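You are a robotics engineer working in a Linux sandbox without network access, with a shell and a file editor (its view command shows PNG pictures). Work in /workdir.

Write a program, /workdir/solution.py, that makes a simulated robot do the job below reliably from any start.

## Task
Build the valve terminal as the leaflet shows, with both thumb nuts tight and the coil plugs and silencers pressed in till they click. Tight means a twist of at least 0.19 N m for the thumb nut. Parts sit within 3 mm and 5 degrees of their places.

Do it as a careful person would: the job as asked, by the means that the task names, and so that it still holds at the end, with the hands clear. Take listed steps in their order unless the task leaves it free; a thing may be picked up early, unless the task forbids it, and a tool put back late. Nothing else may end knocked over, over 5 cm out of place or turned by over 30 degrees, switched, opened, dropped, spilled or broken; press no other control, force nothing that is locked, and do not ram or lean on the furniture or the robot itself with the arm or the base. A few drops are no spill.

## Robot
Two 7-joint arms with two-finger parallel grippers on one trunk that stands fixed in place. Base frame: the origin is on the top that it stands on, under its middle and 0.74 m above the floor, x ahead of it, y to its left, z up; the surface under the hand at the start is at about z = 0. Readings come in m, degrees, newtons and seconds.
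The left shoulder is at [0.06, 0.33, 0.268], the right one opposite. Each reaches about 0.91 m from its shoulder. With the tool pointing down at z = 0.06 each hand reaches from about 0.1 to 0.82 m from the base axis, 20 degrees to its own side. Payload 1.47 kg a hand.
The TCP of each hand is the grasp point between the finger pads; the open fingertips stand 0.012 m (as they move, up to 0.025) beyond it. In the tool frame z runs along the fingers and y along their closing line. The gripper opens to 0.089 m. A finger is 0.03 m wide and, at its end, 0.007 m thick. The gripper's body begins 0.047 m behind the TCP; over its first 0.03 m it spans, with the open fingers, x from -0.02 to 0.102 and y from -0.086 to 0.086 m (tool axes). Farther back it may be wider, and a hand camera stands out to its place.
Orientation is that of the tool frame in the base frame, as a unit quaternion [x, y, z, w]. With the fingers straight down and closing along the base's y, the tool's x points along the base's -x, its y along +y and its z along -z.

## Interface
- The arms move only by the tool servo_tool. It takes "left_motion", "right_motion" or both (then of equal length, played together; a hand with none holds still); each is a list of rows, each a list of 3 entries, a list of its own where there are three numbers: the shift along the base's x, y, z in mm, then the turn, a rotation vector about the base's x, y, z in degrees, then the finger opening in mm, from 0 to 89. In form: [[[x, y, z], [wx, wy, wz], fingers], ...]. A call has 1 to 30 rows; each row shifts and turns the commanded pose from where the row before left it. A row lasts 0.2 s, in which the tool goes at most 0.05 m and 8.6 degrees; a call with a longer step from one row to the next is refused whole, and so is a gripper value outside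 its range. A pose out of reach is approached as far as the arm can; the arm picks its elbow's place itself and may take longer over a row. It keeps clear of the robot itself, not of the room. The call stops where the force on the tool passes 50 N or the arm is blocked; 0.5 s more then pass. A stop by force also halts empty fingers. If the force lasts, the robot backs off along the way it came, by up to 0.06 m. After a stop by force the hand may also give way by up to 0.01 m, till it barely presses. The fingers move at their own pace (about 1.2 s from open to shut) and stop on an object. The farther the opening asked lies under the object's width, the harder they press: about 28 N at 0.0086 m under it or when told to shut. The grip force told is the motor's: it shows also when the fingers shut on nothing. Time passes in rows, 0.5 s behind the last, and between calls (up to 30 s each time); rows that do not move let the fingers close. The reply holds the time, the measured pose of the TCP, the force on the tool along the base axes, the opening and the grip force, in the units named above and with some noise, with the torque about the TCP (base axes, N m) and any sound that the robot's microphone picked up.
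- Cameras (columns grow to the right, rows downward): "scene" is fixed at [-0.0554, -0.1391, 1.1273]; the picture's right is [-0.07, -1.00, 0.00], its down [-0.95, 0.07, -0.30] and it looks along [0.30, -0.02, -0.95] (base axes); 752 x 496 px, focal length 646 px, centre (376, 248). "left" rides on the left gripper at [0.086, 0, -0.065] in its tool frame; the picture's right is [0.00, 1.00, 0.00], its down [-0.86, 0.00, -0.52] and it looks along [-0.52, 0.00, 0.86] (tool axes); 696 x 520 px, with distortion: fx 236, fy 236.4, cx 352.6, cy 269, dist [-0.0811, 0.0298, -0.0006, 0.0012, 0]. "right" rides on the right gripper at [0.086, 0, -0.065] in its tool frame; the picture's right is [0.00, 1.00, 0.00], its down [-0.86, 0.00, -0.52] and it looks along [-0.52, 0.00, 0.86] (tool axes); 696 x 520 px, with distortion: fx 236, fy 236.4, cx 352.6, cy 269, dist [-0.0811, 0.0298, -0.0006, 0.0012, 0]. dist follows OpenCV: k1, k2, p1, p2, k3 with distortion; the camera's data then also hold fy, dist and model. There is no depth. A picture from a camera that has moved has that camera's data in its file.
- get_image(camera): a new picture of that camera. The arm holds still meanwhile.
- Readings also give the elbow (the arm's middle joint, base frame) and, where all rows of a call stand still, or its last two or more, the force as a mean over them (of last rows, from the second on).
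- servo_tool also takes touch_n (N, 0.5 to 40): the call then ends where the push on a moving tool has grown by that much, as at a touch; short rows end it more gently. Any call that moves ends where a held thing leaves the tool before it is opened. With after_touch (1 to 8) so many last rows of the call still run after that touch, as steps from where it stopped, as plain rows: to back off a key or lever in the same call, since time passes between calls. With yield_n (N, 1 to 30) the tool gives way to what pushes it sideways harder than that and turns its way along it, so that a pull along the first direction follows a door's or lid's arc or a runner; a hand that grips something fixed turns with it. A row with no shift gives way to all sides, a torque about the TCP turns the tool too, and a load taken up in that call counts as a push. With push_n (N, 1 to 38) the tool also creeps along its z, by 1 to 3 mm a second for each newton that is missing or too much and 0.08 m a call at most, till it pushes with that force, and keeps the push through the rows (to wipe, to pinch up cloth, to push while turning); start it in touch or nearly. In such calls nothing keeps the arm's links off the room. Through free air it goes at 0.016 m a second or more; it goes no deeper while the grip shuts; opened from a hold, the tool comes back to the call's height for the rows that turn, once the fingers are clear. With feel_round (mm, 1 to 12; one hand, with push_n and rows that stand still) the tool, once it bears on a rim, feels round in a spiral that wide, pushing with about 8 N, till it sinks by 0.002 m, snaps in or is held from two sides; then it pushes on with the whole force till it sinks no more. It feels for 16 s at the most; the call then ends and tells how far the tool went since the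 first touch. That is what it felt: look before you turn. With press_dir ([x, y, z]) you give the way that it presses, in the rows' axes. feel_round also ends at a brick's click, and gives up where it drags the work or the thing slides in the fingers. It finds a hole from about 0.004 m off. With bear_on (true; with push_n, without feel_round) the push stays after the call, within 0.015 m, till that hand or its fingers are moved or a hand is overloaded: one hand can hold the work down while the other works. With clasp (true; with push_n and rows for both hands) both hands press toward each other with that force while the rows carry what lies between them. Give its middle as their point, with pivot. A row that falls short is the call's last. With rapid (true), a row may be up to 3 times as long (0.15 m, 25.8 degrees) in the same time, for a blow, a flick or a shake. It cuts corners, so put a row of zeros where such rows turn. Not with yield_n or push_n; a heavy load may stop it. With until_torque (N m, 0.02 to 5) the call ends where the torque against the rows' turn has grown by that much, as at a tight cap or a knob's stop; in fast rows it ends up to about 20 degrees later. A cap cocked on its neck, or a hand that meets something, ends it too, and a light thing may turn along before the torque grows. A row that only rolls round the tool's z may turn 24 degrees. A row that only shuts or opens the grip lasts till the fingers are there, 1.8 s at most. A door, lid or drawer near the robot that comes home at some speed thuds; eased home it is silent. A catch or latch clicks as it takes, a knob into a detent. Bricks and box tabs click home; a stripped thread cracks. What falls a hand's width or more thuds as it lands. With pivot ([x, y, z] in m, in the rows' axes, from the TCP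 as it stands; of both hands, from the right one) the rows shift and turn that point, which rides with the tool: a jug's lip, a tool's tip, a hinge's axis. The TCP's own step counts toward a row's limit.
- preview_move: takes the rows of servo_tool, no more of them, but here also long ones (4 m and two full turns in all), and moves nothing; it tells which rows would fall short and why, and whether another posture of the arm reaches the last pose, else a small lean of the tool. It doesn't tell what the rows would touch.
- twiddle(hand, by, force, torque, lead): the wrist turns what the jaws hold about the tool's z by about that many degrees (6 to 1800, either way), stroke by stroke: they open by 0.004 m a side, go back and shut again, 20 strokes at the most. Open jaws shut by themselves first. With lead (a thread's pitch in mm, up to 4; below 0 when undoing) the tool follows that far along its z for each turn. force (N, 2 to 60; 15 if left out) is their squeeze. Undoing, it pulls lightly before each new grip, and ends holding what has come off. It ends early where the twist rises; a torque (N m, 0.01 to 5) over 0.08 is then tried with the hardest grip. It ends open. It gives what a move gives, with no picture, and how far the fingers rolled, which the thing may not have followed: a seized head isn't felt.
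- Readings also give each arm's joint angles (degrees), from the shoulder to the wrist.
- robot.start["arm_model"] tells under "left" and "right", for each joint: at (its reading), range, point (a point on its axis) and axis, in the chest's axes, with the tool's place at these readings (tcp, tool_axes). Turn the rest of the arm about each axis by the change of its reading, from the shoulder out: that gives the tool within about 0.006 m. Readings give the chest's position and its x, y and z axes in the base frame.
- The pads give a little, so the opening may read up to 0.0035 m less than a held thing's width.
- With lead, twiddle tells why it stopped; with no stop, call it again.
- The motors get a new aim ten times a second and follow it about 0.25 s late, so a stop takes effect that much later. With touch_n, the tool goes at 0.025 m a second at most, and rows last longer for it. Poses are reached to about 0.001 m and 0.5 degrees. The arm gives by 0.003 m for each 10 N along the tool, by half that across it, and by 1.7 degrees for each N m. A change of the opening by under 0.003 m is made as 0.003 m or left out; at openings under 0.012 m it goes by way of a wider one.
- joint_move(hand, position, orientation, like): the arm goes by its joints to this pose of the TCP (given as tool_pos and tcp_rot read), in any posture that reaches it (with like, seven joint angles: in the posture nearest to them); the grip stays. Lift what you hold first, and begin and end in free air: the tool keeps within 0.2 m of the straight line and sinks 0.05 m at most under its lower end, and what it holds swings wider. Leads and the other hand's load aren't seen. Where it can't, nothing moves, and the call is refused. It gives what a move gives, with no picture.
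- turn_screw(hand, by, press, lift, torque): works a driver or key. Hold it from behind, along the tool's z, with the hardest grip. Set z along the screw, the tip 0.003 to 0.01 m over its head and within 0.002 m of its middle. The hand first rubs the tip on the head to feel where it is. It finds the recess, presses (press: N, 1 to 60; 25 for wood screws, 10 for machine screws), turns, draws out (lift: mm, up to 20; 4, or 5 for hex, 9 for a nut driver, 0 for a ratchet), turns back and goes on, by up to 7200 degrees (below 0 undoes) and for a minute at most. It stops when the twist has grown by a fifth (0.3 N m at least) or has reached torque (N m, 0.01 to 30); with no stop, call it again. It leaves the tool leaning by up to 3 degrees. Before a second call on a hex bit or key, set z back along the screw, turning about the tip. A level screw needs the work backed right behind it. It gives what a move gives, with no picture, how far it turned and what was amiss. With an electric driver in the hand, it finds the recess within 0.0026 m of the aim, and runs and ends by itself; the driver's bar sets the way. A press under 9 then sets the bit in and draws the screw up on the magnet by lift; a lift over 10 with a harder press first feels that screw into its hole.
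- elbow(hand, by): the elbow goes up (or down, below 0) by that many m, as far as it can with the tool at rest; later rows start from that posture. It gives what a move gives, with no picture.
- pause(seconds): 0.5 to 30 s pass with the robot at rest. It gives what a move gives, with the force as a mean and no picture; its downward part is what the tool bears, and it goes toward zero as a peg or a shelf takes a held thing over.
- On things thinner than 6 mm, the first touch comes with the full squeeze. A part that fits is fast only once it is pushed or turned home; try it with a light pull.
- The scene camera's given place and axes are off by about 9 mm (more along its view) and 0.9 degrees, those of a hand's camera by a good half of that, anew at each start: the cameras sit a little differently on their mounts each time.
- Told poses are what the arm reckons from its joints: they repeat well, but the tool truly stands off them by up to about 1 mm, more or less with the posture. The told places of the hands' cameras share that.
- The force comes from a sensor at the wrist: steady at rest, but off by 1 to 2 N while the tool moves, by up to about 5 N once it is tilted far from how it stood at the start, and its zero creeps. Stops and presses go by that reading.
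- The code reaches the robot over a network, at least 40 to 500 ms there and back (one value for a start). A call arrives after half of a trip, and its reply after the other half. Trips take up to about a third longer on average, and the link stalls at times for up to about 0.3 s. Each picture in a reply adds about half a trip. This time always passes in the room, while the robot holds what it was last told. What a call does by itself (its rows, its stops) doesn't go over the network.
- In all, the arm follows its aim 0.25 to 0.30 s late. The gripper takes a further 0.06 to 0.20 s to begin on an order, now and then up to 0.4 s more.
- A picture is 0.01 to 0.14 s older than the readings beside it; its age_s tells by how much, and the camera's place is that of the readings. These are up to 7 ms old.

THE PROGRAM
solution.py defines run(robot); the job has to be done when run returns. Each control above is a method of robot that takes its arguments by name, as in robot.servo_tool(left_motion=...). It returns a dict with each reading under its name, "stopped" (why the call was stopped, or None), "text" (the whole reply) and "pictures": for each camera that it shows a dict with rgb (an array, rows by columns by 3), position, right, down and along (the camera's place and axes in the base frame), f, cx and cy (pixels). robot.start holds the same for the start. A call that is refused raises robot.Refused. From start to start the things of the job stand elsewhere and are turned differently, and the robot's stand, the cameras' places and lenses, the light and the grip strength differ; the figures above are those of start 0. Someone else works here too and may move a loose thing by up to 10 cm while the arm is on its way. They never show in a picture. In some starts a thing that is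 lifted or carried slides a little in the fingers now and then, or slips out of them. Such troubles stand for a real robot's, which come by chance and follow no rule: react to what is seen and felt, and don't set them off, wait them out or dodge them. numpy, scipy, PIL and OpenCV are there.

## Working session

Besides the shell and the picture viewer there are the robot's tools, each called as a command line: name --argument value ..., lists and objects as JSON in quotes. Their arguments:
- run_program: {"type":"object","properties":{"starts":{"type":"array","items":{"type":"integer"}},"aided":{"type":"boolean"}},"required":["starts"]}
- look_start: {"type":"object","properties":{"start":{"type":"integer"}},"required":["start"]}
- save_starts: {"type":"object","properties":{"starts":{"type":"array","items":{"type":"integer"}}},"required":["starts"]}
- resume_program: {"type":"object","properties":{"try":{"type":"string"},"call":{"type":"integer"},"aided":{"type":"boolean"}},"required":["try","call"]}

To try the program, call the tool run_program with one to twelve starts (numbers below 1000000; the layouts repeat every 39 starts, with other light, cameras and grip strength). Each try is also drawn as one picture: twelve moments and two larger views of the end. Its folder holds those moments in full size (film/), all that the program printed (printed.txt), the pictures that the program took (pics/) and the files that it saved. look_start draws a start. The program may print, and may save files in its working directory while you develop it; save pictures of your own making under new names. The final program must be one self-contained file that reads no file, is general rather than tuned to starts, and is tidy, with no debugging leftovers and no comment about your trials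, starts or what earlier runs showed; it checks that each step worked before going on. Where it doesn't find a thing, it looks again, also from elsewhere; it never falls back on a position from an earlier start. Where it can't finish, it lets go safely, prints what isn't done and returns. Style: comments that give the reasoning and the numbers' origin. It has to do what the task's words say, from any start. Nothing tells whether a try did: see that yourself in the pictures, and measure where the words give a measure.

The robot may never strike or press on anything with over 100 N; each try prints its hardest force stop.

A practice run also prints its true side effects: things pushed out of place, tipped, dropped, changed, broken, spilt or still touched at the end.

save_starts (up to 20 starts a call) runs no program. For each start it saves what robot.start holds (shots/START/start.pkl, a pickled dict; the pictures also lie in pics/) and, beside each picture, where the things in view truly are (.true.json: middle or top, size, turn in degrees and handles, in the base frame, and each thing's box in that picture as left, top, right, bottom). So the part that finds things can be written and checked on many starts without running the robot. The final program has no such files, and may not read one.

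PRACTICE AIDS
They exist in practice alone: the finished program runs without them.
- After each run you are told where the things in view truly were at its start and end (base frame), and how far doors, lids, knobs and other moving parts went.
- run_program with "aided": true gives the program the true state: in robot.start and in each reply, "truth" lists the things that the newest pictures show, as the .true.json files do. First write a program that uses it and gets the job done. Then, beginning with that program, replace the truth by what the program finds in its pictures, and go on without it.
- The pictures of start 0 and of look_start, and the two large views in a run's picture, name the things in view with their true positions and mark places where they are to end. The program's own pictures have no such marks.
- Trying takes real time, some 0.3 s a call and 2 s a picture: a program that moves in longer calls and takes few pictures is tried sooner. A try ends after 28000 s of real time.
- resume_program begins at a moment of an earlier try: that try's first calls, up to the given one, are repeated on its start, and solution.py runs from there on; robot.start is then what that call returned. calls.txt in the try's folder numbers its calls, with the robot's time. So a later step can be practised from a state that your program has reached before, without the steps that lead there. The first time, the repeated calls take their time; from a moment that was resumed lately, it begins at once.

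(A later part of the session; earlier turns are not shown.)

```bash
cd /workdir; cat src/30_robot.py src/40_vision.py
```

```text
# ---------------------------------------------------------------- the robot's body

DOWN = np.diag([-1.0, 1.0, -1.0, 1.0])  # fingers down, the camera on the robot's side
WIDEST = 89.0
FINGER_HALF = 15.0


def tip_reach(opening):
    """How far the fingertips stand beyond the TCP: they swing on 55 mm links, 12 mm out when open, 25 at most."""
    return np.sqrt(55.0 ** 2 - (opening / 2 - 9.0) ** 2) - 29.8


def finger_solids(opening):
    """Both fingers with their knuckles in the tool frame, each with the sphere size that models it."""
    tip, inner = tip_reach(opening), opening / 2
    pieces = [(FINGER_HALF, 0, 7, -16, 0, 3.5), (FINGER_HALF + 1, 0, 13, -42, -16, 6.5),
              (18, 0, 20, -60, -40, 10), (12, 15, 50, -76, -52, 12)]
    return [(box((-wide, wide), (side * (inner + near), side * (inner + far)), (tip + back, tip + front)), radius)
            for side in (-1, 1) for wide, near, far, back, front, radius in pieces]


# The gripper's body and wrist, its camera with the stalk, and the box on its other side.
HAND_BODY = np.vstack([
    spheres_in(box((-24, 24), (-58, 58), (-100, -47)), 22), spheres_in(box((-35, 35), (-52, 52), (-160, -90)), 35),
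    spheres_in(rod(0, 0, 44, (-280, -130)), 44), spheres_in(box((68, 106), (-19, 19), (-88, -47)), 15),
    [[45, 0, -115, 14], [65, 0, -100, 14]], spheres_in(box((-62, -28), (-24, 24), (-124, -74)), 14)])


HAND_HULL = np.array([[0, 0, -10, 62], [0, 0, -95, 75], [86, 0, -68, 34]], float)  # all of it, roughly


@functools.lru_cache
def hand_spheres(opening):
    corners = [(x, side * (opening / 2 + y), tip_reach(opening), 0)
               for x in (-FINGER_HALF, FINGER_HALF) for side in (-1, 1) for y in (0, 7)]
    return np.vstack([spheres_in(solid, radius) for solid, radius in finger_solids(opening)] + [corners, HAND_BODY])


# The trunk: its round foot, the bracket on it, and the room that its mast takes up.
TRUNK = [rod(0, 0, 50, (0, 70)), box((-105, 62), (-32, 32), (55, 100)), box((-330, -20), (-45, 45), (90, 900))]


class Chain:
    """One arm's kinematics, from the model that the robot tells."""

    def __init__(self, model, chest):
        self.rest = np.array(model["at"])
        self.low, self.high = np.array(model["range"]).T
        self.points = apply(chest, 1000 * np.array(model["point"]))
        self.axes = unit(np.array(model["axis"]) @ chest[:3, :3].T)
        self.tool = chest @ frame(*model["tool_axes"], 1000 * np.array(model["tcp"]))
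        self.cross = np.cross(np.eye(3), self.axes[:, None])
        self.shoulder = self.points[0]
        x, y, z = self.shoulder
        self.column = [rod(x, y, 66, (0, 16)), rod(x, y, 54, (0, z)), rod(x, y, 72, (z - 55, z + 55)),
                       box((x - 115, x), (y - 25, y + 25), (0, 50))]

    def links(self, joints):
        """How each of the seven links has moved from its told rest, for a stack of postures."""
        angle = np.radians(joints - self.rest)[..., None, None]
        each = np.zeros(joints.shape + (4, 4))
        each[..., :3, :3] = np.eye(3) + np.sin(angle) * self.cross + (1 - np.cos(angle)) * (self.cross @ self.cross)
        each[..., :3, 3] = self.points - (each[..., :3, :3] @ self.points[..., None])[..., 0]
        each[..., 3, 3] = 1
        for k in range(1, 7):
            each[:, k] = each[:, k - 1] @ each[:, k]
        return each

    def joint_places(self, links):
        return (links[..., :3, :3] @ self.points[..., None])[..., 0] + links[..., :3, 3]

    def tool_poses(self, joints):
        return self.links(joints)[:, 6] @ self.tool

    def solve(self, targets, joints, steps, easing=0):
        """Damped least squares from a stack of postures; also tells which of them got there.

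        In the first few steps, as many as easing says, the elbow swings to take joints away from their ends.
        """
        lever = 250.0  # mm that count as much as a radian
        for step in range(steps + 1):
            links = self.links(joints)
            tool = links[:, 6] @ self.tool
            error = difference(tool, np.broadcast_to(targets, tool.shape))
            arrived = (length(error[:, :3]) < 0.3) & (length(error[:, 3:]) < 0.1)
            if step == steps or (arrived.all() and step >= easing):
                return joints, arrived
            error[:, 3:] = np.radians(error[:, 3:]) * lever
            axes = (links[..., :3, :3] @ self.axes[..., None])[..., 0]
            slope = np.concatenate([np.cross(axes, tool[:, None, :3, 3] - self.joint_places(links)), axes * lever], -1)
            normal = np.swapaxes(slope, 1, 2) @ slope + 60.0 * np.eye(6)
            wish = 0.7 * np.radians(np.clip(joints, self.low + 30, self.high - 30) - joints)[..., None] * (step < easing)
            change = np.degrees(wish + slope @ np.linalg.solve(normal, error[..., None] - np.swapaxes(slope, 1, 2) @ wish))[..., 0]
            joints = joints + change * np.minimum(1, 35 / np.maximum(np.abs(change).max(1), 1e-9))[:, None]

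    def postures(self, target):
        """Postures all round the elbow's circle that reach a pose."""
        way = target[:3, 3] - self.shoulder
        bearing = np.degrees(np.arctan2(way[1], way[0]))
        sense = np.sign(self.axes[0, 2])  # the two arms count their roll joints in opposite senses
        seeds = np.array([[sense * (bearing + swing), -20 - 0.5 * abs(swing), -sense * swing, 135, roll, bend, 0.0]
                          for swing in (-85, -65, -45, -25, -10, 0, 10, 25, 45, 65, 85)
                          for roll, bend in ((-sense * swing, 70), (90, 60), (-90, 60), (180 + sense * swing, -30))])
        tools = self.tool_poses(seeds)
        flange = (self.links(seeds)[:, 6, :3, :3] @ self.axes[6] * tools[:, :3, 2]).sum(1)
        seeds[:, 6] = flange * np.degrees(np.arctan2(tools[:, :3, 1] @ target[:3, 0], tools[:, :3, 0] @ target[:3, 0]))
        joints, arrived = self.solve(target, seeds, 22)
        joints = joints[arrived]
        twin = joints.copy()  # the shoulder reaches the same place bent the other way
        twin[:, [0, 2]] += 180
        twin[:, 1] *= -1
        middle = (self.low + self.high) / 2
        joints = (np.vstack([joints, twin]) - middle + 180) % 360 - 180 + middle
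        cramped = joints[np.abs(self.slack(joints)) < 25]
        if len(cramped):
            eased, arrived = self.solve(target, cramped, 12, easing=8)
            joints = np.vstack([joints, eased[arrived]])
        return joints[self.slack(joints) > 0]

    def slack(self, joints):
        """How far the joint nearest to the end of its range is from it."""
        return np.minimum(joints - self.low, self.high - joints).min(-1)

    def elbow_lean(self, joints):
        """By how many degrees the arm's plane leans from the upright."""
        places = self.joint_places(self.links(joints))
        normal = unit(np.cross(places[:, 3] - self.shoulder, places[:, 5] - self.shoulder))
        return np.degrees(np.arcsin(normal[:, 2]))

    def arm_spheres(self, joints):
        """Spheres round the links, from the upper arm (first five) by the forearm to the wrist (last three)."""
        places = self.joint_places(self.links(joints))
        layout = [(1, 2, 0.45, 62), (1, 2, 0.7, 62), (2, 3, 0.0, 65), (2, 3, 1.0, 85), (3, 4, 0.25, 75),
                  (3, 4, 0.5, 65), (3, 4, 0.75, 65), (3, 4, 1.0, 72)]
        return np.stack([np.column_stack([places[:, a] + part * (places[:, b] - places[:, a]), np.full(len(places), r)])
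                         for a, b, part, r in layout], 1)


# ---------------------------------------------------------------- pictures

class Camera:
    """A hand camera: its lens, and where it sits on the hand, as told and as measured."""

    def __init__(self, picture, tool):
        self.focal = np.array([picture["f"], picture.get("fy", picture["f"])])
        self.centre = np.array([picture["cx"], picture["cy"]]) - 0.5  # told from the first pixel's corner
        self.distortion = np.array(picture.get("dist", np.zeros(5)), float)
        self.told_mount = inverse(tool) @ self.told_pose(picture)
        self.mount = self.told_mount.copy()
        self.size = columns, rows = np.array(np.shape(picture["rgb"])[1::-1])
        self.coarse_rays = self.rays(np.stack(np.meshgrid(np.arange(0.5, columns, 2), np.arange(0.5, rows, 2)), -1))
        self.table_colour = None

    @staticmethod
    def told_pose(picture):
        return frame(picture["right"], picture["down"], picture["along"], 1000 * np.array(picture["position"]))

    def pixels(self, points):
        """Where points in the camera's frame show; those far outside the lens's field go far outside the picture."""
        k1, k2, p1, p2, k3 = self.distortion.tolist()
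        depth = np.maximum(points[..., 2], 1e-3)
        x, y = np.clip(points[..., 0] / depth, -3, 3), np.clip(points[..., 1] / depth, -3, 3)
        r2 = x * x + y * y
        radial = 1 + r2 * (k1 + r2 * (k2 + r2 * k3))
        bent = [x * radial + 2 * p1 * x * y + p2 * (r2 + 2 * x * x), y * radial + p1 * (r2 + 2 * y * y) + 2 * p2 * x * y]
        return np.stack(bent, -1) * self.focal + self.centre

    def shows(self, pixels, border=3):
        return ((pixels >= border) & (pixels < self.size - 1 - border)).all(-1)

    def rays(self, pixels):
        flat = ((np.asarray(pixels, float) - self.centre) / self.focal).reshape(-1, 1, 2)
        straight = cv2.undistortPointsIter(flat, np.eye(3), self.distortion, None, None, (cv2.TERM_CRITERIA_COUNT, 20, 0))
        return unit(np.column_stack([straight[:, 0], np.ones(len(flat))]))


class View:
    """One picture, with the pose and the opening of the hand that took it."""

    def __init__(self, camera, picture, opening):
        self.camera, self.opening = camera, opening
        self.tool = camera.told_pose(picture) @ inverse(camera.told_mount)
        self.rgb = cv2.GaussianBlur(np.asarray(picture["rgb"], np.float32), (0, 0), 0.6)
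        self.shows, self.size = camera.shows, camera.size

    @property
    def pose(self):
        return self.tool @ self.camera.mount

    @property
    def eye(self):
        return self.pose[:3, 3]

    def pixels(self, points):
        return self.camera.pixels(apply(inverse(self.pose), points))

    def scale(self, point):
        """Pixels per mm at a point."""
        return self.camera.focal[0] / length(point - self.eye)

    def sample(self, image, pixels):
        """The image's values at pixels (rows x columns x 2)."""
        return cv2.remap(image, pixels.astype(np.float32), None, cv2.INTER_LINEAR, borderMode=cv2.BORDER_REPLICATE)


# Where the picture's edges lie from a shape's outline: for each outline point its miss in pixels,
# how the outline moves when the point does (pixels per mm, base axes), and a weight of 0 to 1.
Match = namedtuple("Match", "points slopes misses weights solids")


def match_edges(view, shape, pose, cover, reach):
    """Looks across the outline, up to reach pixels either way, for the step in colour that belongs to it."""
    points, outward, solids, along = shape.outline(apply(inverse(pose), view.eye))
    points, outward, along = apply(pose, points), outward @ pose[:3, :3].T, unit(along) @ pose[:3, :3].T
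    pixels = view.pixels(points)
    keep = view.shows(pixels)
    keep[keep] = ~cover.hide(view.eye, points[keep] - 2 * unit(points[keep] - view.eye), 0.6)
    points, outward, along, solids, pixels = points[keep], outward[keep], along[keep], solids[keep], pixels[keep]
    if not len(points):
        return Match(points, points, np.zeros(0), np.zeros(0), solids)
    motion = np.stack([(view.pixels(points + 0.05 * axis) - pixels) / 0.05 for axis in (X, Y, Z)], -1)
    tangent = unit((motion @ along[..., None])[..., 0])
    normal = tangent[:, ::-1] * (1, -1)
    normal *= np.sign((normal * (motion @ outward[..., None])[..., 0]).sum(1))[:, None]

    offsets = np.arange(-np.ceil(reach) - 1, np.ceil(reach) + 1.25, 0.5)
    across = pixels[:, None] + offsets[:, None] * normal[:, None]
    profile = sum(view.sample(view.rgb, across + side * tangent[:, None]) for side in (-0.8, 0, 0.8)) / 3
    step = length(profile[:, 2:] - profile[:, :-2])
    before, strength, after = step[:, :-2], step[:, 1:-1], step[:, 2:]
    # Grain makes steps of 2 to 3 grey levels a pixel; beyond 10 an edge is as sure as it gets.
    merit = (strength >= before) * (strength > after) * strength / (strength + 10)
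    merit = merit * np.exp(-0.5 * (offsets[2:-2] / (0.7 * reach)) ** 2)
    rows, best = np.arange(len(points)), merit.argmax(1)
    a, b, c = before[rows, best], strength[rows, best], after[rows, best]
    misses = offsets[2:-2][best] + 0.25 * np.clip((a - c) / np.minimum(a - 2 * b + c, -1e-6), -1, 1)
    weights = (merit[rows, best] > 0) * np.clip((b - 3) / 9, 0, 1)
    return Match(points, (normal[:, None] @ motion)[:, 0], misses, weights, solids)


def normal_equations(match, pivot, reach):
    """Robust least-squares terms for a shift (mm) and a turn (degrees) of the matched points about a pivot."""
    slopes = np.hstack([match.slopes, np.radians(np.cross(match.points - pivot, match.slopes))])
    # Neighbouring points share their errors, so each counts as if it were good to a pixel only.
    weights = match.weights / (1 + (match.misses / (0.3 * reach)) ** 2) ** 2
    return slopes.T @ (slopes * weights[:, None]), slopes.T @ (weights * match.misses)


def stiffness(spread, axes=np.eye(4)):
    """The information that says: off by about spread (three shifts, three turns) along and about these axes."""
    both = np.kron(np.eye(2), axes[:3, :3])
    return both @ np.diag(1 / np.square(spread, dtype=float)) @ both.T


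def fit_pose(shape, pose, sights, prior, reaches=(4, 3, 2, 2, 1.5, 1.5), expected=None):
    """Moves a pose till the outline lies on the edges in all sights, each a view with what covers the thing there.

    The prior holds the thing's middle near the expected pose, or near the first guess.
    """
    to_middle = shift(*shape.middle)
    middle, anchor = pose @ to_middle, (pose if expected is None else expected) @ to_middle
    for reach in reaches:
        hessian, pull = prior.copy(), prior @ difference(middle, anchor)
        for view, cover in sights:
            match = match_edges(view, shape, middle @ inverse(to_middle), cover, reach)
            more_hessian, more_pull = normal_equations(match, middle[:3, 3], reach)
            hessian, pull = hessian + more_hessian, pull + more_pull
        middle = moved(middle, np.linalg.solve(hessian, pull))
    return middle @ inverse(to_middle)




def support(view, shape, pose, cover):
    """The share of a shape's visible outline that lies on edges in the picture."""
    match = match_edges(view, shape, pose, cover, 2)
    slack = 0.6 + 0.25 * view.scale(apply(pose, shape.middle))  # grain, and what the shape is off by
    return (match.weights * (np.abs(match.misses) < slack)).sum() / max(len(match.misses), 10)


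def best_fit(view, shape, guesses, cover, prior):
    """Of the fits from several first guesses, the one with the most support, and that support."""
    poses = [fit_pose(shape, guess, [(view, cover)], prior, (5, 4, 3, 2, 1.5, 1.5)) for guess in guesses]
    return max(((pose, support(view, shape, pose, cover)) for pose in poses), key=lambda fit: fit[1])
```

```bash
cd /workdir; cat src/45_evidence.py src/50_motion.py
```

```text
# ---------------------------------------------------------------- telling things by their colours

SHADES = np.array(list(PALETTE.values()), np.float32)
TABLE_TOP, LIGHT, BRASS, GLINT = (list(PALETTE).index(name) for name in ("table", "light", "brass", "glint"))
STRAY = 1.5  # the density of colours that belong to no material, such as a blurred edge's; the materials' peak at 10 to 900
FARTHEST = 560.0  # from there a plug is seven pixels wide

# How a picture bears out a pose: the fit of its colours from -1 to 1, the share of it that shows,
# and how sharply it is seen (pixels per mm, marked down if partly hidden).
Appraisal = namedtuple("Appraisal", "fit share sharpness")


def density(tones, colours):
    """How common these tones (two chroma axes and log brightness) are on these materials."""
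    hue, hue_scatter, dim, dim_saturation, bright, bright_saturation, scatter = np.moveaxis(SHADES[colours], -1, 0)
    cosine, sine = np.cos(np.radians(hue)), np.sin(np.radians(hue))
    u, v, light = np.moveaxis(tones, -1, 0)
    within = np.clip(light, dim, bright)
    saturation = dim_saturation + (within - dim) * ((bright_saturation - dim_saturation) / (bright - dim))
    off = (((v * cosine - u * sine) / hue_scatter) ** 2 + ((u * cosine + v * sine - saturation) / scatter) ** 2
           + ((light - within) / 0.12) ** 2)
    return (1 + off / 6) ** -5 / (2 * np.pi * hue_scatter * scatter * (bright - dim))


class Evidence:
    """A picture read against the known scene, which is drawn at half size: how far off each pixel is, and how well explained."""

    def __init__(self, view, posed):
        self.view, self.posed, self.masks = view, [], {}
        self.rays = view.camera.coarse_rays @ view.pose[:3, :3].T
        self.shape = tuple(view.size[::-1] // 2)
        self.depth, self.colours = np.full(self.shape, np.inf), np.full(self.shape, -1)
        self.paint(posed)
        small = cv2.resize(view.rgb, self.shape[::-1], interpolation=cv2.INTER_AREA)
        table = small[(self.colours == TABLE_TOP) & (self.depth < 600)]
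        if len(table) > 4000 or view.camera.table_colour is None:
            view.camera.table_colour = np.median(table if len(table) else small.reshape(-1, 3), axis=0)
        # Against a true grey, the table's beige has 7 % more red and 13 % less blue than green.
        rgb = (view.rgb + 6) * (np.float32([1.07, 1, 0.87]) / (view.camera.table_colour + 6))
        light = rgb.mean(2, keepdims=True)
        self.tones = np.dstack([rgb / light @ np.float32([[0.816, 0], [-0.408, 0.707], [-0.408, -0.707]]), np.log(light)])
        self.coarse_tones = cv2.resize(self.tones, self.shape[::-1], interpolation=cv2.INTER_AREA)

    def paint(self, posed):
        """Draws more solids into the known scene."""
        self.posed += posed
        depth, struck = Obstacles(posed).cast(self.view.eye, self.rays)
        colours = np.array([list(PALETTE).index(solid.colour) if solid.colour else -1 for _, solid in posed] + [-1])
        nearer = depth.reshape(self.shape) < self.depth
        self.depth[nearer], self.colours[nearer] = depth.reshape(self.shape)[nearer], colours[struck].reshape(self.shape)[nearer]

    @staticmethod
    def gain(tones, colours, known):
        """From -1 to 1, how much better a material explains a tone than the known one; 0 where none is known."""
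        new, old = density(tones, colours), density(tones, known)
        new = new + 0.5 * density(tones, GLINT) * (colours == BRASS)  # brass mirrors the lamp
        return (new - old - 0.3 * STRAY) / (new + old + STRAY) * (known >= 0)

    def weigh(self, shape, poses):
        """For a stack of a shape's poses, in pixels: what each explains, what of it can be judged, and all of it."""
        relative = (inverse(self.view.pose) @ poses).astype(np.float32)
        facing = shape.facing(-(relative[:, None, :3, 3] @ relative[:, :3, :3])[:, 0])
        which, sample = np.nonzero(facing)
        points = apply(relative, shape.face_points)[which, sample].astype(np.float32)
        pixels, ranges = self.view.camera.pixels(points), length(points)
        column, row = np.clip(pixels + 0.5, 0, self.view.size - 1).astype(int).T
        known = self.colours[row // 2, column // 2]
        judged = self.view.shows(pixels) & (ranges < self.depth[row // 2, column // 2] + 4) & (known >= 0)
        areas = facing[which, sample] * self.view.camera.focal[0] ** 2 / ranges ** 3
        gains = self.gain(self.tones[row, column], shape.face_colours[sample], known)
        return [np.bincount(which, areas * share, len(poses)) for share in (judged * gains, judged, 1)]

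    def appraise(self, shape, pose):
        explained, judged, whole = (area[0] for area in self.weigh(shape, pose[None]))
        share = judged / max(whole, 1)
        return Appraisal(explained / max(judged, 1), share, self.view.scale(apply(pose, shape.middle)) * share ** 2)

    def patches(self, colours):
        """The patches on the table that one of these materials explains far better, each as its area and its pixels."""
        table = (self.colours == TABLE_TOP) & (self.depth < FARTHEST)
        # Round each known outline lies a fringe of blur, and of what the drawing misses.
        table = cv2.erode(table.astype(np.uint8), np.ones((3, 3))) > 0
        if colours not in self.masks:
            self.masks[colours] = np.zeros(self.shape, np.uint8)
            gains = [self.gain(self.coarse_tones[table], list(PALETTE).index(colour), TABLE_TOP) for colour in colours]
            self.masks[colours][table] = np.max(gains, 0) > 0.5
        labels = cv2.connectedComponents(cv2.morphologyEx(self.masks[colours] * table, cv2.MORPH_OPEN, np.ones((2, 2))))[1].ravel()
        camera = self.view.camera
        sides = 2 * self.depth.ravel().clip(0, FARTHEST) * camera.coarse_rays[:, 2] ** 1.5 / camera.focal[0]
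        return [(area, np.flatnonzero(labels == k)) for k, area in enumerate(np.bincount(labels, sides ** 2)) if k and area > 50]


def planar(values):
    """A stack of poses from rows of x, y and a turn about z."""
    poses = np.tile(np.eye(4), (len(values), 1, 1))
    cosine, sine = np.cos(np.radians(values[:, 2])), np.sin(np.radians(values[:, 2]))
    poses[:, :2, 3], poses[:, 0, 0], poses[:, 0, 1], poses[:, 1, 0], poses[:, 1, 1] = values[:, :2], cosine, -sine, sine, cosine
    return poses


def climb(merit, values, half, steps=(3, 2.2, 1.7, 1.2, 0.9, 0.7), flips=False):
    """Breeds rows of x, y and turn towards the highest merit, for a shape of these half sizes; gives the best row and its merit."""
    chance = np.random.default_rng(0)
    merits, spread = merit(values), np.r_[np.sqrt(half[:2] / half[:2].min()), 60 / length(half)]
    for step in steps:
        best = np.argsort(-merits)[:12]
        parents, (first, second, third) = values[best], chance.integers(len(best), size=(3, 70))
        # The difference of two good rows points along the ridge that they lie on; a flip tries the shape's other ways round.
        between = parents[second] - parents[third]
        between[:, 2] = (between[:, 2] + 45) % 90 - 45
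        children = parents[first // 2] + between * chance.random((70, 1))
        children += (planar(children)[:, :3, :3] @ chance.normal(0, step * spread, (70, 3))[..., None])[..., 0]
        if flips:
            children[:9] = np.repeat(parents[:3], 3, 0) + np.tile([90, 180, 270], 3)[:, None] * Z
        values, merits = np.vstack([parents, children]), np.append(merits[best], merit(children))
    return values[merits.argmax()], merits.max()
# ---------------------------------------------------------------- moving an arm

FLOOR = 70.0  # hands travel above the tallest loose part (59), since parts may have been moved unseen
HOP = np.array([40, 30, 40, 35, 50, 45, 100])  # the longest joint move, joint by joint: a short one needs no detour
STRAIGHT_WRIST = 16.0  # bent less than this, a tool pose hardly tells one posture from another
PARKING = np.array([-80.0, -25, 0, 112, 0, 93, 0])  # folded and swung out to its own side, the hand 400 high
MARGIN = 10.0  # kept from all that is known while travelling
SWEEP = np.array([1, 1, 0.8, 0.8, 0.5, 0.5, 0.25])  # how much room each joint sweeps, against the first
Posture = namedtuple("Posture", "joints cost")


class Space:
    """The room that one arm has while the other stands still."""

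    def __init__(self, arm, other, others_joints, solids):
        self.chain = arm.chain
        body = [(np.eye(4), solid) for solid in TRUNK + other.chain.column + other.solids(others_joints)]
        column = [(np.eye(4), solid) for solid in arm.chain.column]
        self.room, self.column, self.body = Obstacles(solids + body), Obstacles(column), Obstacles(body + column)

    def for_hand(self, tools, spheres, floor=0.0):
        """The clearance of spheres that ride on the tool, for a stack of its poses."""
        placed = carry(tools, spheres)
        height = (placed[..., 2] - placed[..., 3]).min(-1) - floor
        return np.minimum(np.minimum(self.room.clearance(placed), self.column.clearance(placed)), height)

    def for_links(self, joints):
        """The clearance of the arm itself, also from its own hand, for a stack of postures."""
        links, hand = self.chain.arm_spheres(joints), carry(self.chain.tool_poses(joints), HAND_HULL)
        own = length(links[:, :5, None, :3] - hand[:, None, :, :3]) - links[:, :5, None, 3] - hand[:, None, :, 3]
        return np.min([self.room.clearance(links), self.column.clearance(links[:, 5:]) + 35, own.min((1, 2)),
                       (links[..., 2] - links[..., 3]).min(-1) - FLOOR / 2], 0)

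    def for_travel(self, joints, spheres):
        return np.minimum(self.for_hand(self.chain.tool_poses(joints), spheres, FLOOR - MARGIN), self.for_links(joints))

    def way_up(self, tool, hand, load):
        """The nearest pose in free air that a straight move from this one gets to: plumb if it can, else slanting."""
        slants = [Z + 0.8 * turn(angle * Z)[:3, 0] for angle in range(0, 360, 45)]
        for way in [Z] + sorted(slants, key=lambda slant: slant @ tool[:3, 2]):
            tools = np.array([shift(*(rise * way)) @ tool for rise in range(0, 130, 5)])
            both = np.vstack([hand, load])
            passable = np.minimum.accumulate(self.for_hand(tools, hand if way is Z else both)) > 0.4
            free = passable & (self.for_hand(tools, both, FLOOR - MARGIN) > MARGIN + 2)
            if free.any():
                return tools[free.argmax()]
        return None

    def route(self, start, goal, spheres, barred):
        """Postures to pass by straight joint moves: a tree of such moves grows from either end till the two meet."""
        ends = np.array([start, goal])
        tight = self.for_travel(ends, spheres) - 1.5

        def advance(here, there):
            """The posture to which a straight move gets: there itself, or one well short of what is in the way."""
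            line = np.linspace(here, there, int(np.abs(there - here).max() / 2.5) + 2)
            margins = (tight + 0.1 * length(line[:, None] - ends)).min(1).clip(None, MARGIN)  # an end may be nearer to something
            free = (self.for_travel(line, spheres) > margins) & (length(line[:, None] - barred) > 12).all(1)
            return there if free.all() else line[max(free.argmin() - 4, 0)]

        def grow(tree, target):
            """Adds a node, which is the way to it from the root, as near to the target as a move from the nearest one gets."""
            way = min(tree, key=lambda way: length((way[-1] - target) * SWEEP))
            tree.append(way + [advance(way[-1], target)])
            return tree[-1][-1]

        outward, homeward = [[start]], [[goal]]
        for target, (first, second) in zip(itertools.chain([goal], self._detours(ends, spheres)),
                                           itertools.cycle([(outward, homeward), (homeward, outward)])):
            reached = grow(first, target)
            if grow(second, reached) is reached:
                break
        else:
            raise Setback("no free way for the arm")
        path = outward[-1] + homeward[-1][-2::-1]
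        for _ in range(2):  # corners are cut from the start on, then from the goal back
            stops = [stop for a, b in zip(path, path[1:]) for stop in (a, (a + b) / 2)] + path[-1:]
            path = stops[:1]
            while len(stops) > 1:
                ahead = next((k for k in range(len(stops) - 1, 1, -1) if advance(stops[0], stops[k]) is stops[k]), 1)
                stops = stops[ahead:]
                path.insert(0, stops[0])
        return path[1:]

    def _detours(self, ends, spheres):
        """Free postures to head for: first the nearest lifted and upright ones, then ones scattered round these."""
        lifted = [self.chain.solve(raised(self.chain.tool_poses(ends), height), ends, 12)[0] for height in (50, 110, 200)]
        upright = [[swing, shoulder, 0, elbow, 0, 180 - shoulder - elbow, roll] for swing in range(-175, 176, 25)
                   for shoulder, elbow in ((-45, 140), (-35, 130), (-35, 105), (-15, 112), (-10, 85), (10, 95))
                   for roll in np.linspace(*ends[:, 6], 3)]
        plain, chance = np.vstack(lifted + [upright]), np.random.default_rng(0)
        plain = plain[np.argsort(length((plain[:, None] - ends) * SWEEP).sum(1))]
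        scattered = np.where(chance.random((900, 1)) < 0.5, chance.choice(ends, 900), chance.choice(plain, 900))
        for postures in plain[:60], scattered + chance.normal(0, 30, scattered.shape):
            postures = postures[(self.chain.slack(postures) > 3) & (postures[:, 5] > STRAIGHT_WRIST)]
            yield from postures[self.for_travel(postures, spheres) > MARGIN + 8]


class Arm:
    """One arm with its gripper and camera: what it last reported, and its plain moves."""

    def __init__(self, rig, side):
        self.rig, self.side, self.readings = rig, side, {}
        start = rig.robot.start
        self.chain = Chain(start["arm_model"][side], frame(*start["chest axes"], 1000 * np.array(start["chest position"])))
        self.note(start)
        self.camera = Camera(start["pictures"][side], self.tool)
        self.aim, self.asked = self.tool, WIDEST  # rows go on from what was commanded, not from what was reached
        self.load = np.zeros((0, 4))
        self.parking = PARKING

    def note(self, reply):
        """Takes in a reply's readings; a picture's reply has none."""
        self.readings.update(reply)
        joints, position, quaternion, self.force, self.torque, width = (
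            np.array(self.readings[f"{self.side}_{name}"], float)
            for name in ("joint angles", "tool_pos", "tcp_rot", "ft_force", "wrist_torque", "grip_width"))
        self.joints, self.opening, self.tool = joints, 1000 * float(width), shift(*(1000 * position))
        self.tool[:3, :3] = Rotation.from_quat(quaternion).as_matrix()

    @property
    def parked(self):
        return np.abs(self.joints - self.parking).max() < 15

    def solids(self, joints):
        """Rods round the arm and its hand in a posture, with the 40 mm that the robot keeps between its arms."""
        hand = carry(self.chain.tool_poses(joints[None])[0], HAND_HULL)
        spheres = np.vstack([self.chain.arm_spheres(joints[None])[0], hand]) + (0, 0, 0, 40)
        x, y, z = self.chain.shoulder
        return [rod(x, y, 133, (z - 75, z + 75))] + [rod(x, y, r, (z - 0.8 * r, z + 0.8 * r)) for x, y, z, r in spheres]

    def choose_parking(self, space):
        """Swings the folded arm, in thought, from where it is towards its parking for as long as the room allows."""
        postures = np.linspace(np.r_[self.joints[0], PARKING[1:]], PARKING, 20)
        room = np.minimum.accumulate(space.for_travel(postures, hand_spheres(WIDEST)).clip(None, 25))
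        self.parking = postures[room >= room[0]][-1]

    def cover(self, grown):
        """The hand's solids that its own camera sees, in the tool frame."""
        solids = [solid for solid, _ in finger_solids(self.opening)] + [box((-26, 26), (-90, 90), (-100, -40))]
        return [solid._replace(half=solid.half + grown) for solid in solids]

    def view_of(self, reply):
        return View(self.camera, reply["pictures"][self.side], self.opening)

    def look(self):
        return self.view_of(self.rig.call("get_image", camera=self.side))

    def servo(self, goal=None, pace=25.0, rest=0, **options):
        """Moves the tool in a straight line by rows of pace mm, then rests for some rows; tells why it stopped early."""
        goal = self.aim if goal is None else goal
        step = difference(self.aim, goal)
        count = int(np.ceil(max(length(step[:3]) / pace, length(step[3:]) / 6, not rest)))
        rows = [[(step[:3] / count).tolist(), (step[3:] / count).tolist(), self.asked] for _ in range(count)]
        rows += [[[0, 0, 0], [0, 0, 0], self.asked]] * rest
        for first in range(0, len(rows), 30):
            stopped = self.rig.call("servo_tool", **{self.side + "_motion": rows[first:first + 30]}, **options)["stopped"]
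            if stopped:
                break
        miss = difference(self.tool, goal)
        fell_short = length(miss[:3]) > 12 or length(miss[3:]) > 4
        if stopped and "touch_n" in options:  # the commanded pose stays on the rows' line
            self.aim = moved(goal, -step * np.clip(miss[:3] @ step[:3] / max(step[:3] @ step[:3], 1e-9), 0, 1))
        else:
            self.aim = self.tool if stopped or fell_short or "push_n" in options else goal
        return stopped or ("out of reach" if fell_short and "push_n" not in options else None)

    def press(self, force, **options):
        """Pushes straight down, then eases off till the commanded pose is the true one again."""
        for push, extra in ((force, options), (2, {})):
            self.servo(rest=8, push_n=push, press_dir=[0, 0, -1], **extra)

    def go(self, goal, **options):
        """A straight move on which nothing is to be met."""
        if stopped := self.servo(goal, **options):
            raise Setback(f"the hand did not get through ({stopped.split(';')[0]})")

    def grip(self, opening):
        self.asked = float(np.clip(opening, 0, WIDEST))
        self.servo()

    def travel(self, joints, space):
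        """Goes to a posture by joint moves; a move that the robot refuses is planned round."""
        spheres = np.vstack([hand_spheres(self.opening), self.load])
        barred = np.zeros((0, 7))
        for _ in range(4):
            try:
                start = self.joints
                for via in space.route(start, joints, spheres, barred):
                    for hop in np.linspace(start, via, int(np.ceil((np.abs(via - start) / HOP).max())) + 1)[1:]:
                        if not self._jump(hop):
                            raise Setback("the arm was stopped on its way")
                    start = via
                return
            except self.rig.robot.Refused:
                barred = np.vstack([barred, (hop + self.joints) / 2])
        raise Setback("the robot refuses the way")

    def _jump(self, joints):
        goal = self.chain.tool_poses(joints[None])[0]
        reply = self.rig.call("joint_move", hand=self.side, position=(goal[:3, 3] / 1000).tolist(), like=joints.tolist(),
                              orientation=Rotation.from_matrix(goal[:3, :3]).as_quat().tolist())
        self.aim = self.tool if reply["stopped"] else goal
        return not reply["stopped"]

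    def reach(self, targets, space):
        """The easiest posture from which the tool passes through the targets, or None."""
        joints = self.chain.postures(targets[0])
        first, cost = joints, np.zeros(len(joints))
        for target in targets:
            if len(joints):
                joints, arrived = self.chain.solve(target, joints, 8)
                room, spare = space.for_links(joints), self.chain.slack(joints)
                # The servo moves the elbow a little on its own, so postures with room to spare are better.
                cramp = np.maximum(0, 30 - spare) + np.maximum(0, 35 - room) + np.maximum(0, 30 - joints[:, 5])
                cost = cost + cramp / len(targets)
                good = arrived & (spare > 8) & (room > MARGIN) & (joints[:, 5] > STRAIGHT_WRIST)
                first, joints, cost = first[good], joints[good], cost[good]
        if not len(joints):
            return None
        # The servo favours an upright elbow; a wrist that is rolled far takes a wide swing to get to.
        cost = cost + 0.25 * np.abs(self.chain.elbow_lean(first)) + 0.01 * length(first - self.joints)
        cost = cost + 0.1 * np.maximum(0, np.abs(first[:, [2, 4]]) - 60).sum(1)
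        return Posture(first[cost.argmin()], cost.min())


class Rig:
    """The robot with both arms."""

    def __init__(self, robot):
        self.robot = robot
        self.arms = [Arm(self, "left"), Arm(self, "right")]
        self.heard = ""

    def call(self, control, **arguments):
        reply = getattr(self.robot, control)(**arguments)
        for arm in self.arms:
            arm.note(reply)
        self.heard += str(reply.get("heard") or "")
        return reply

    def other(self, arm):
        return self.arms[arm is self.arms[0]]
```

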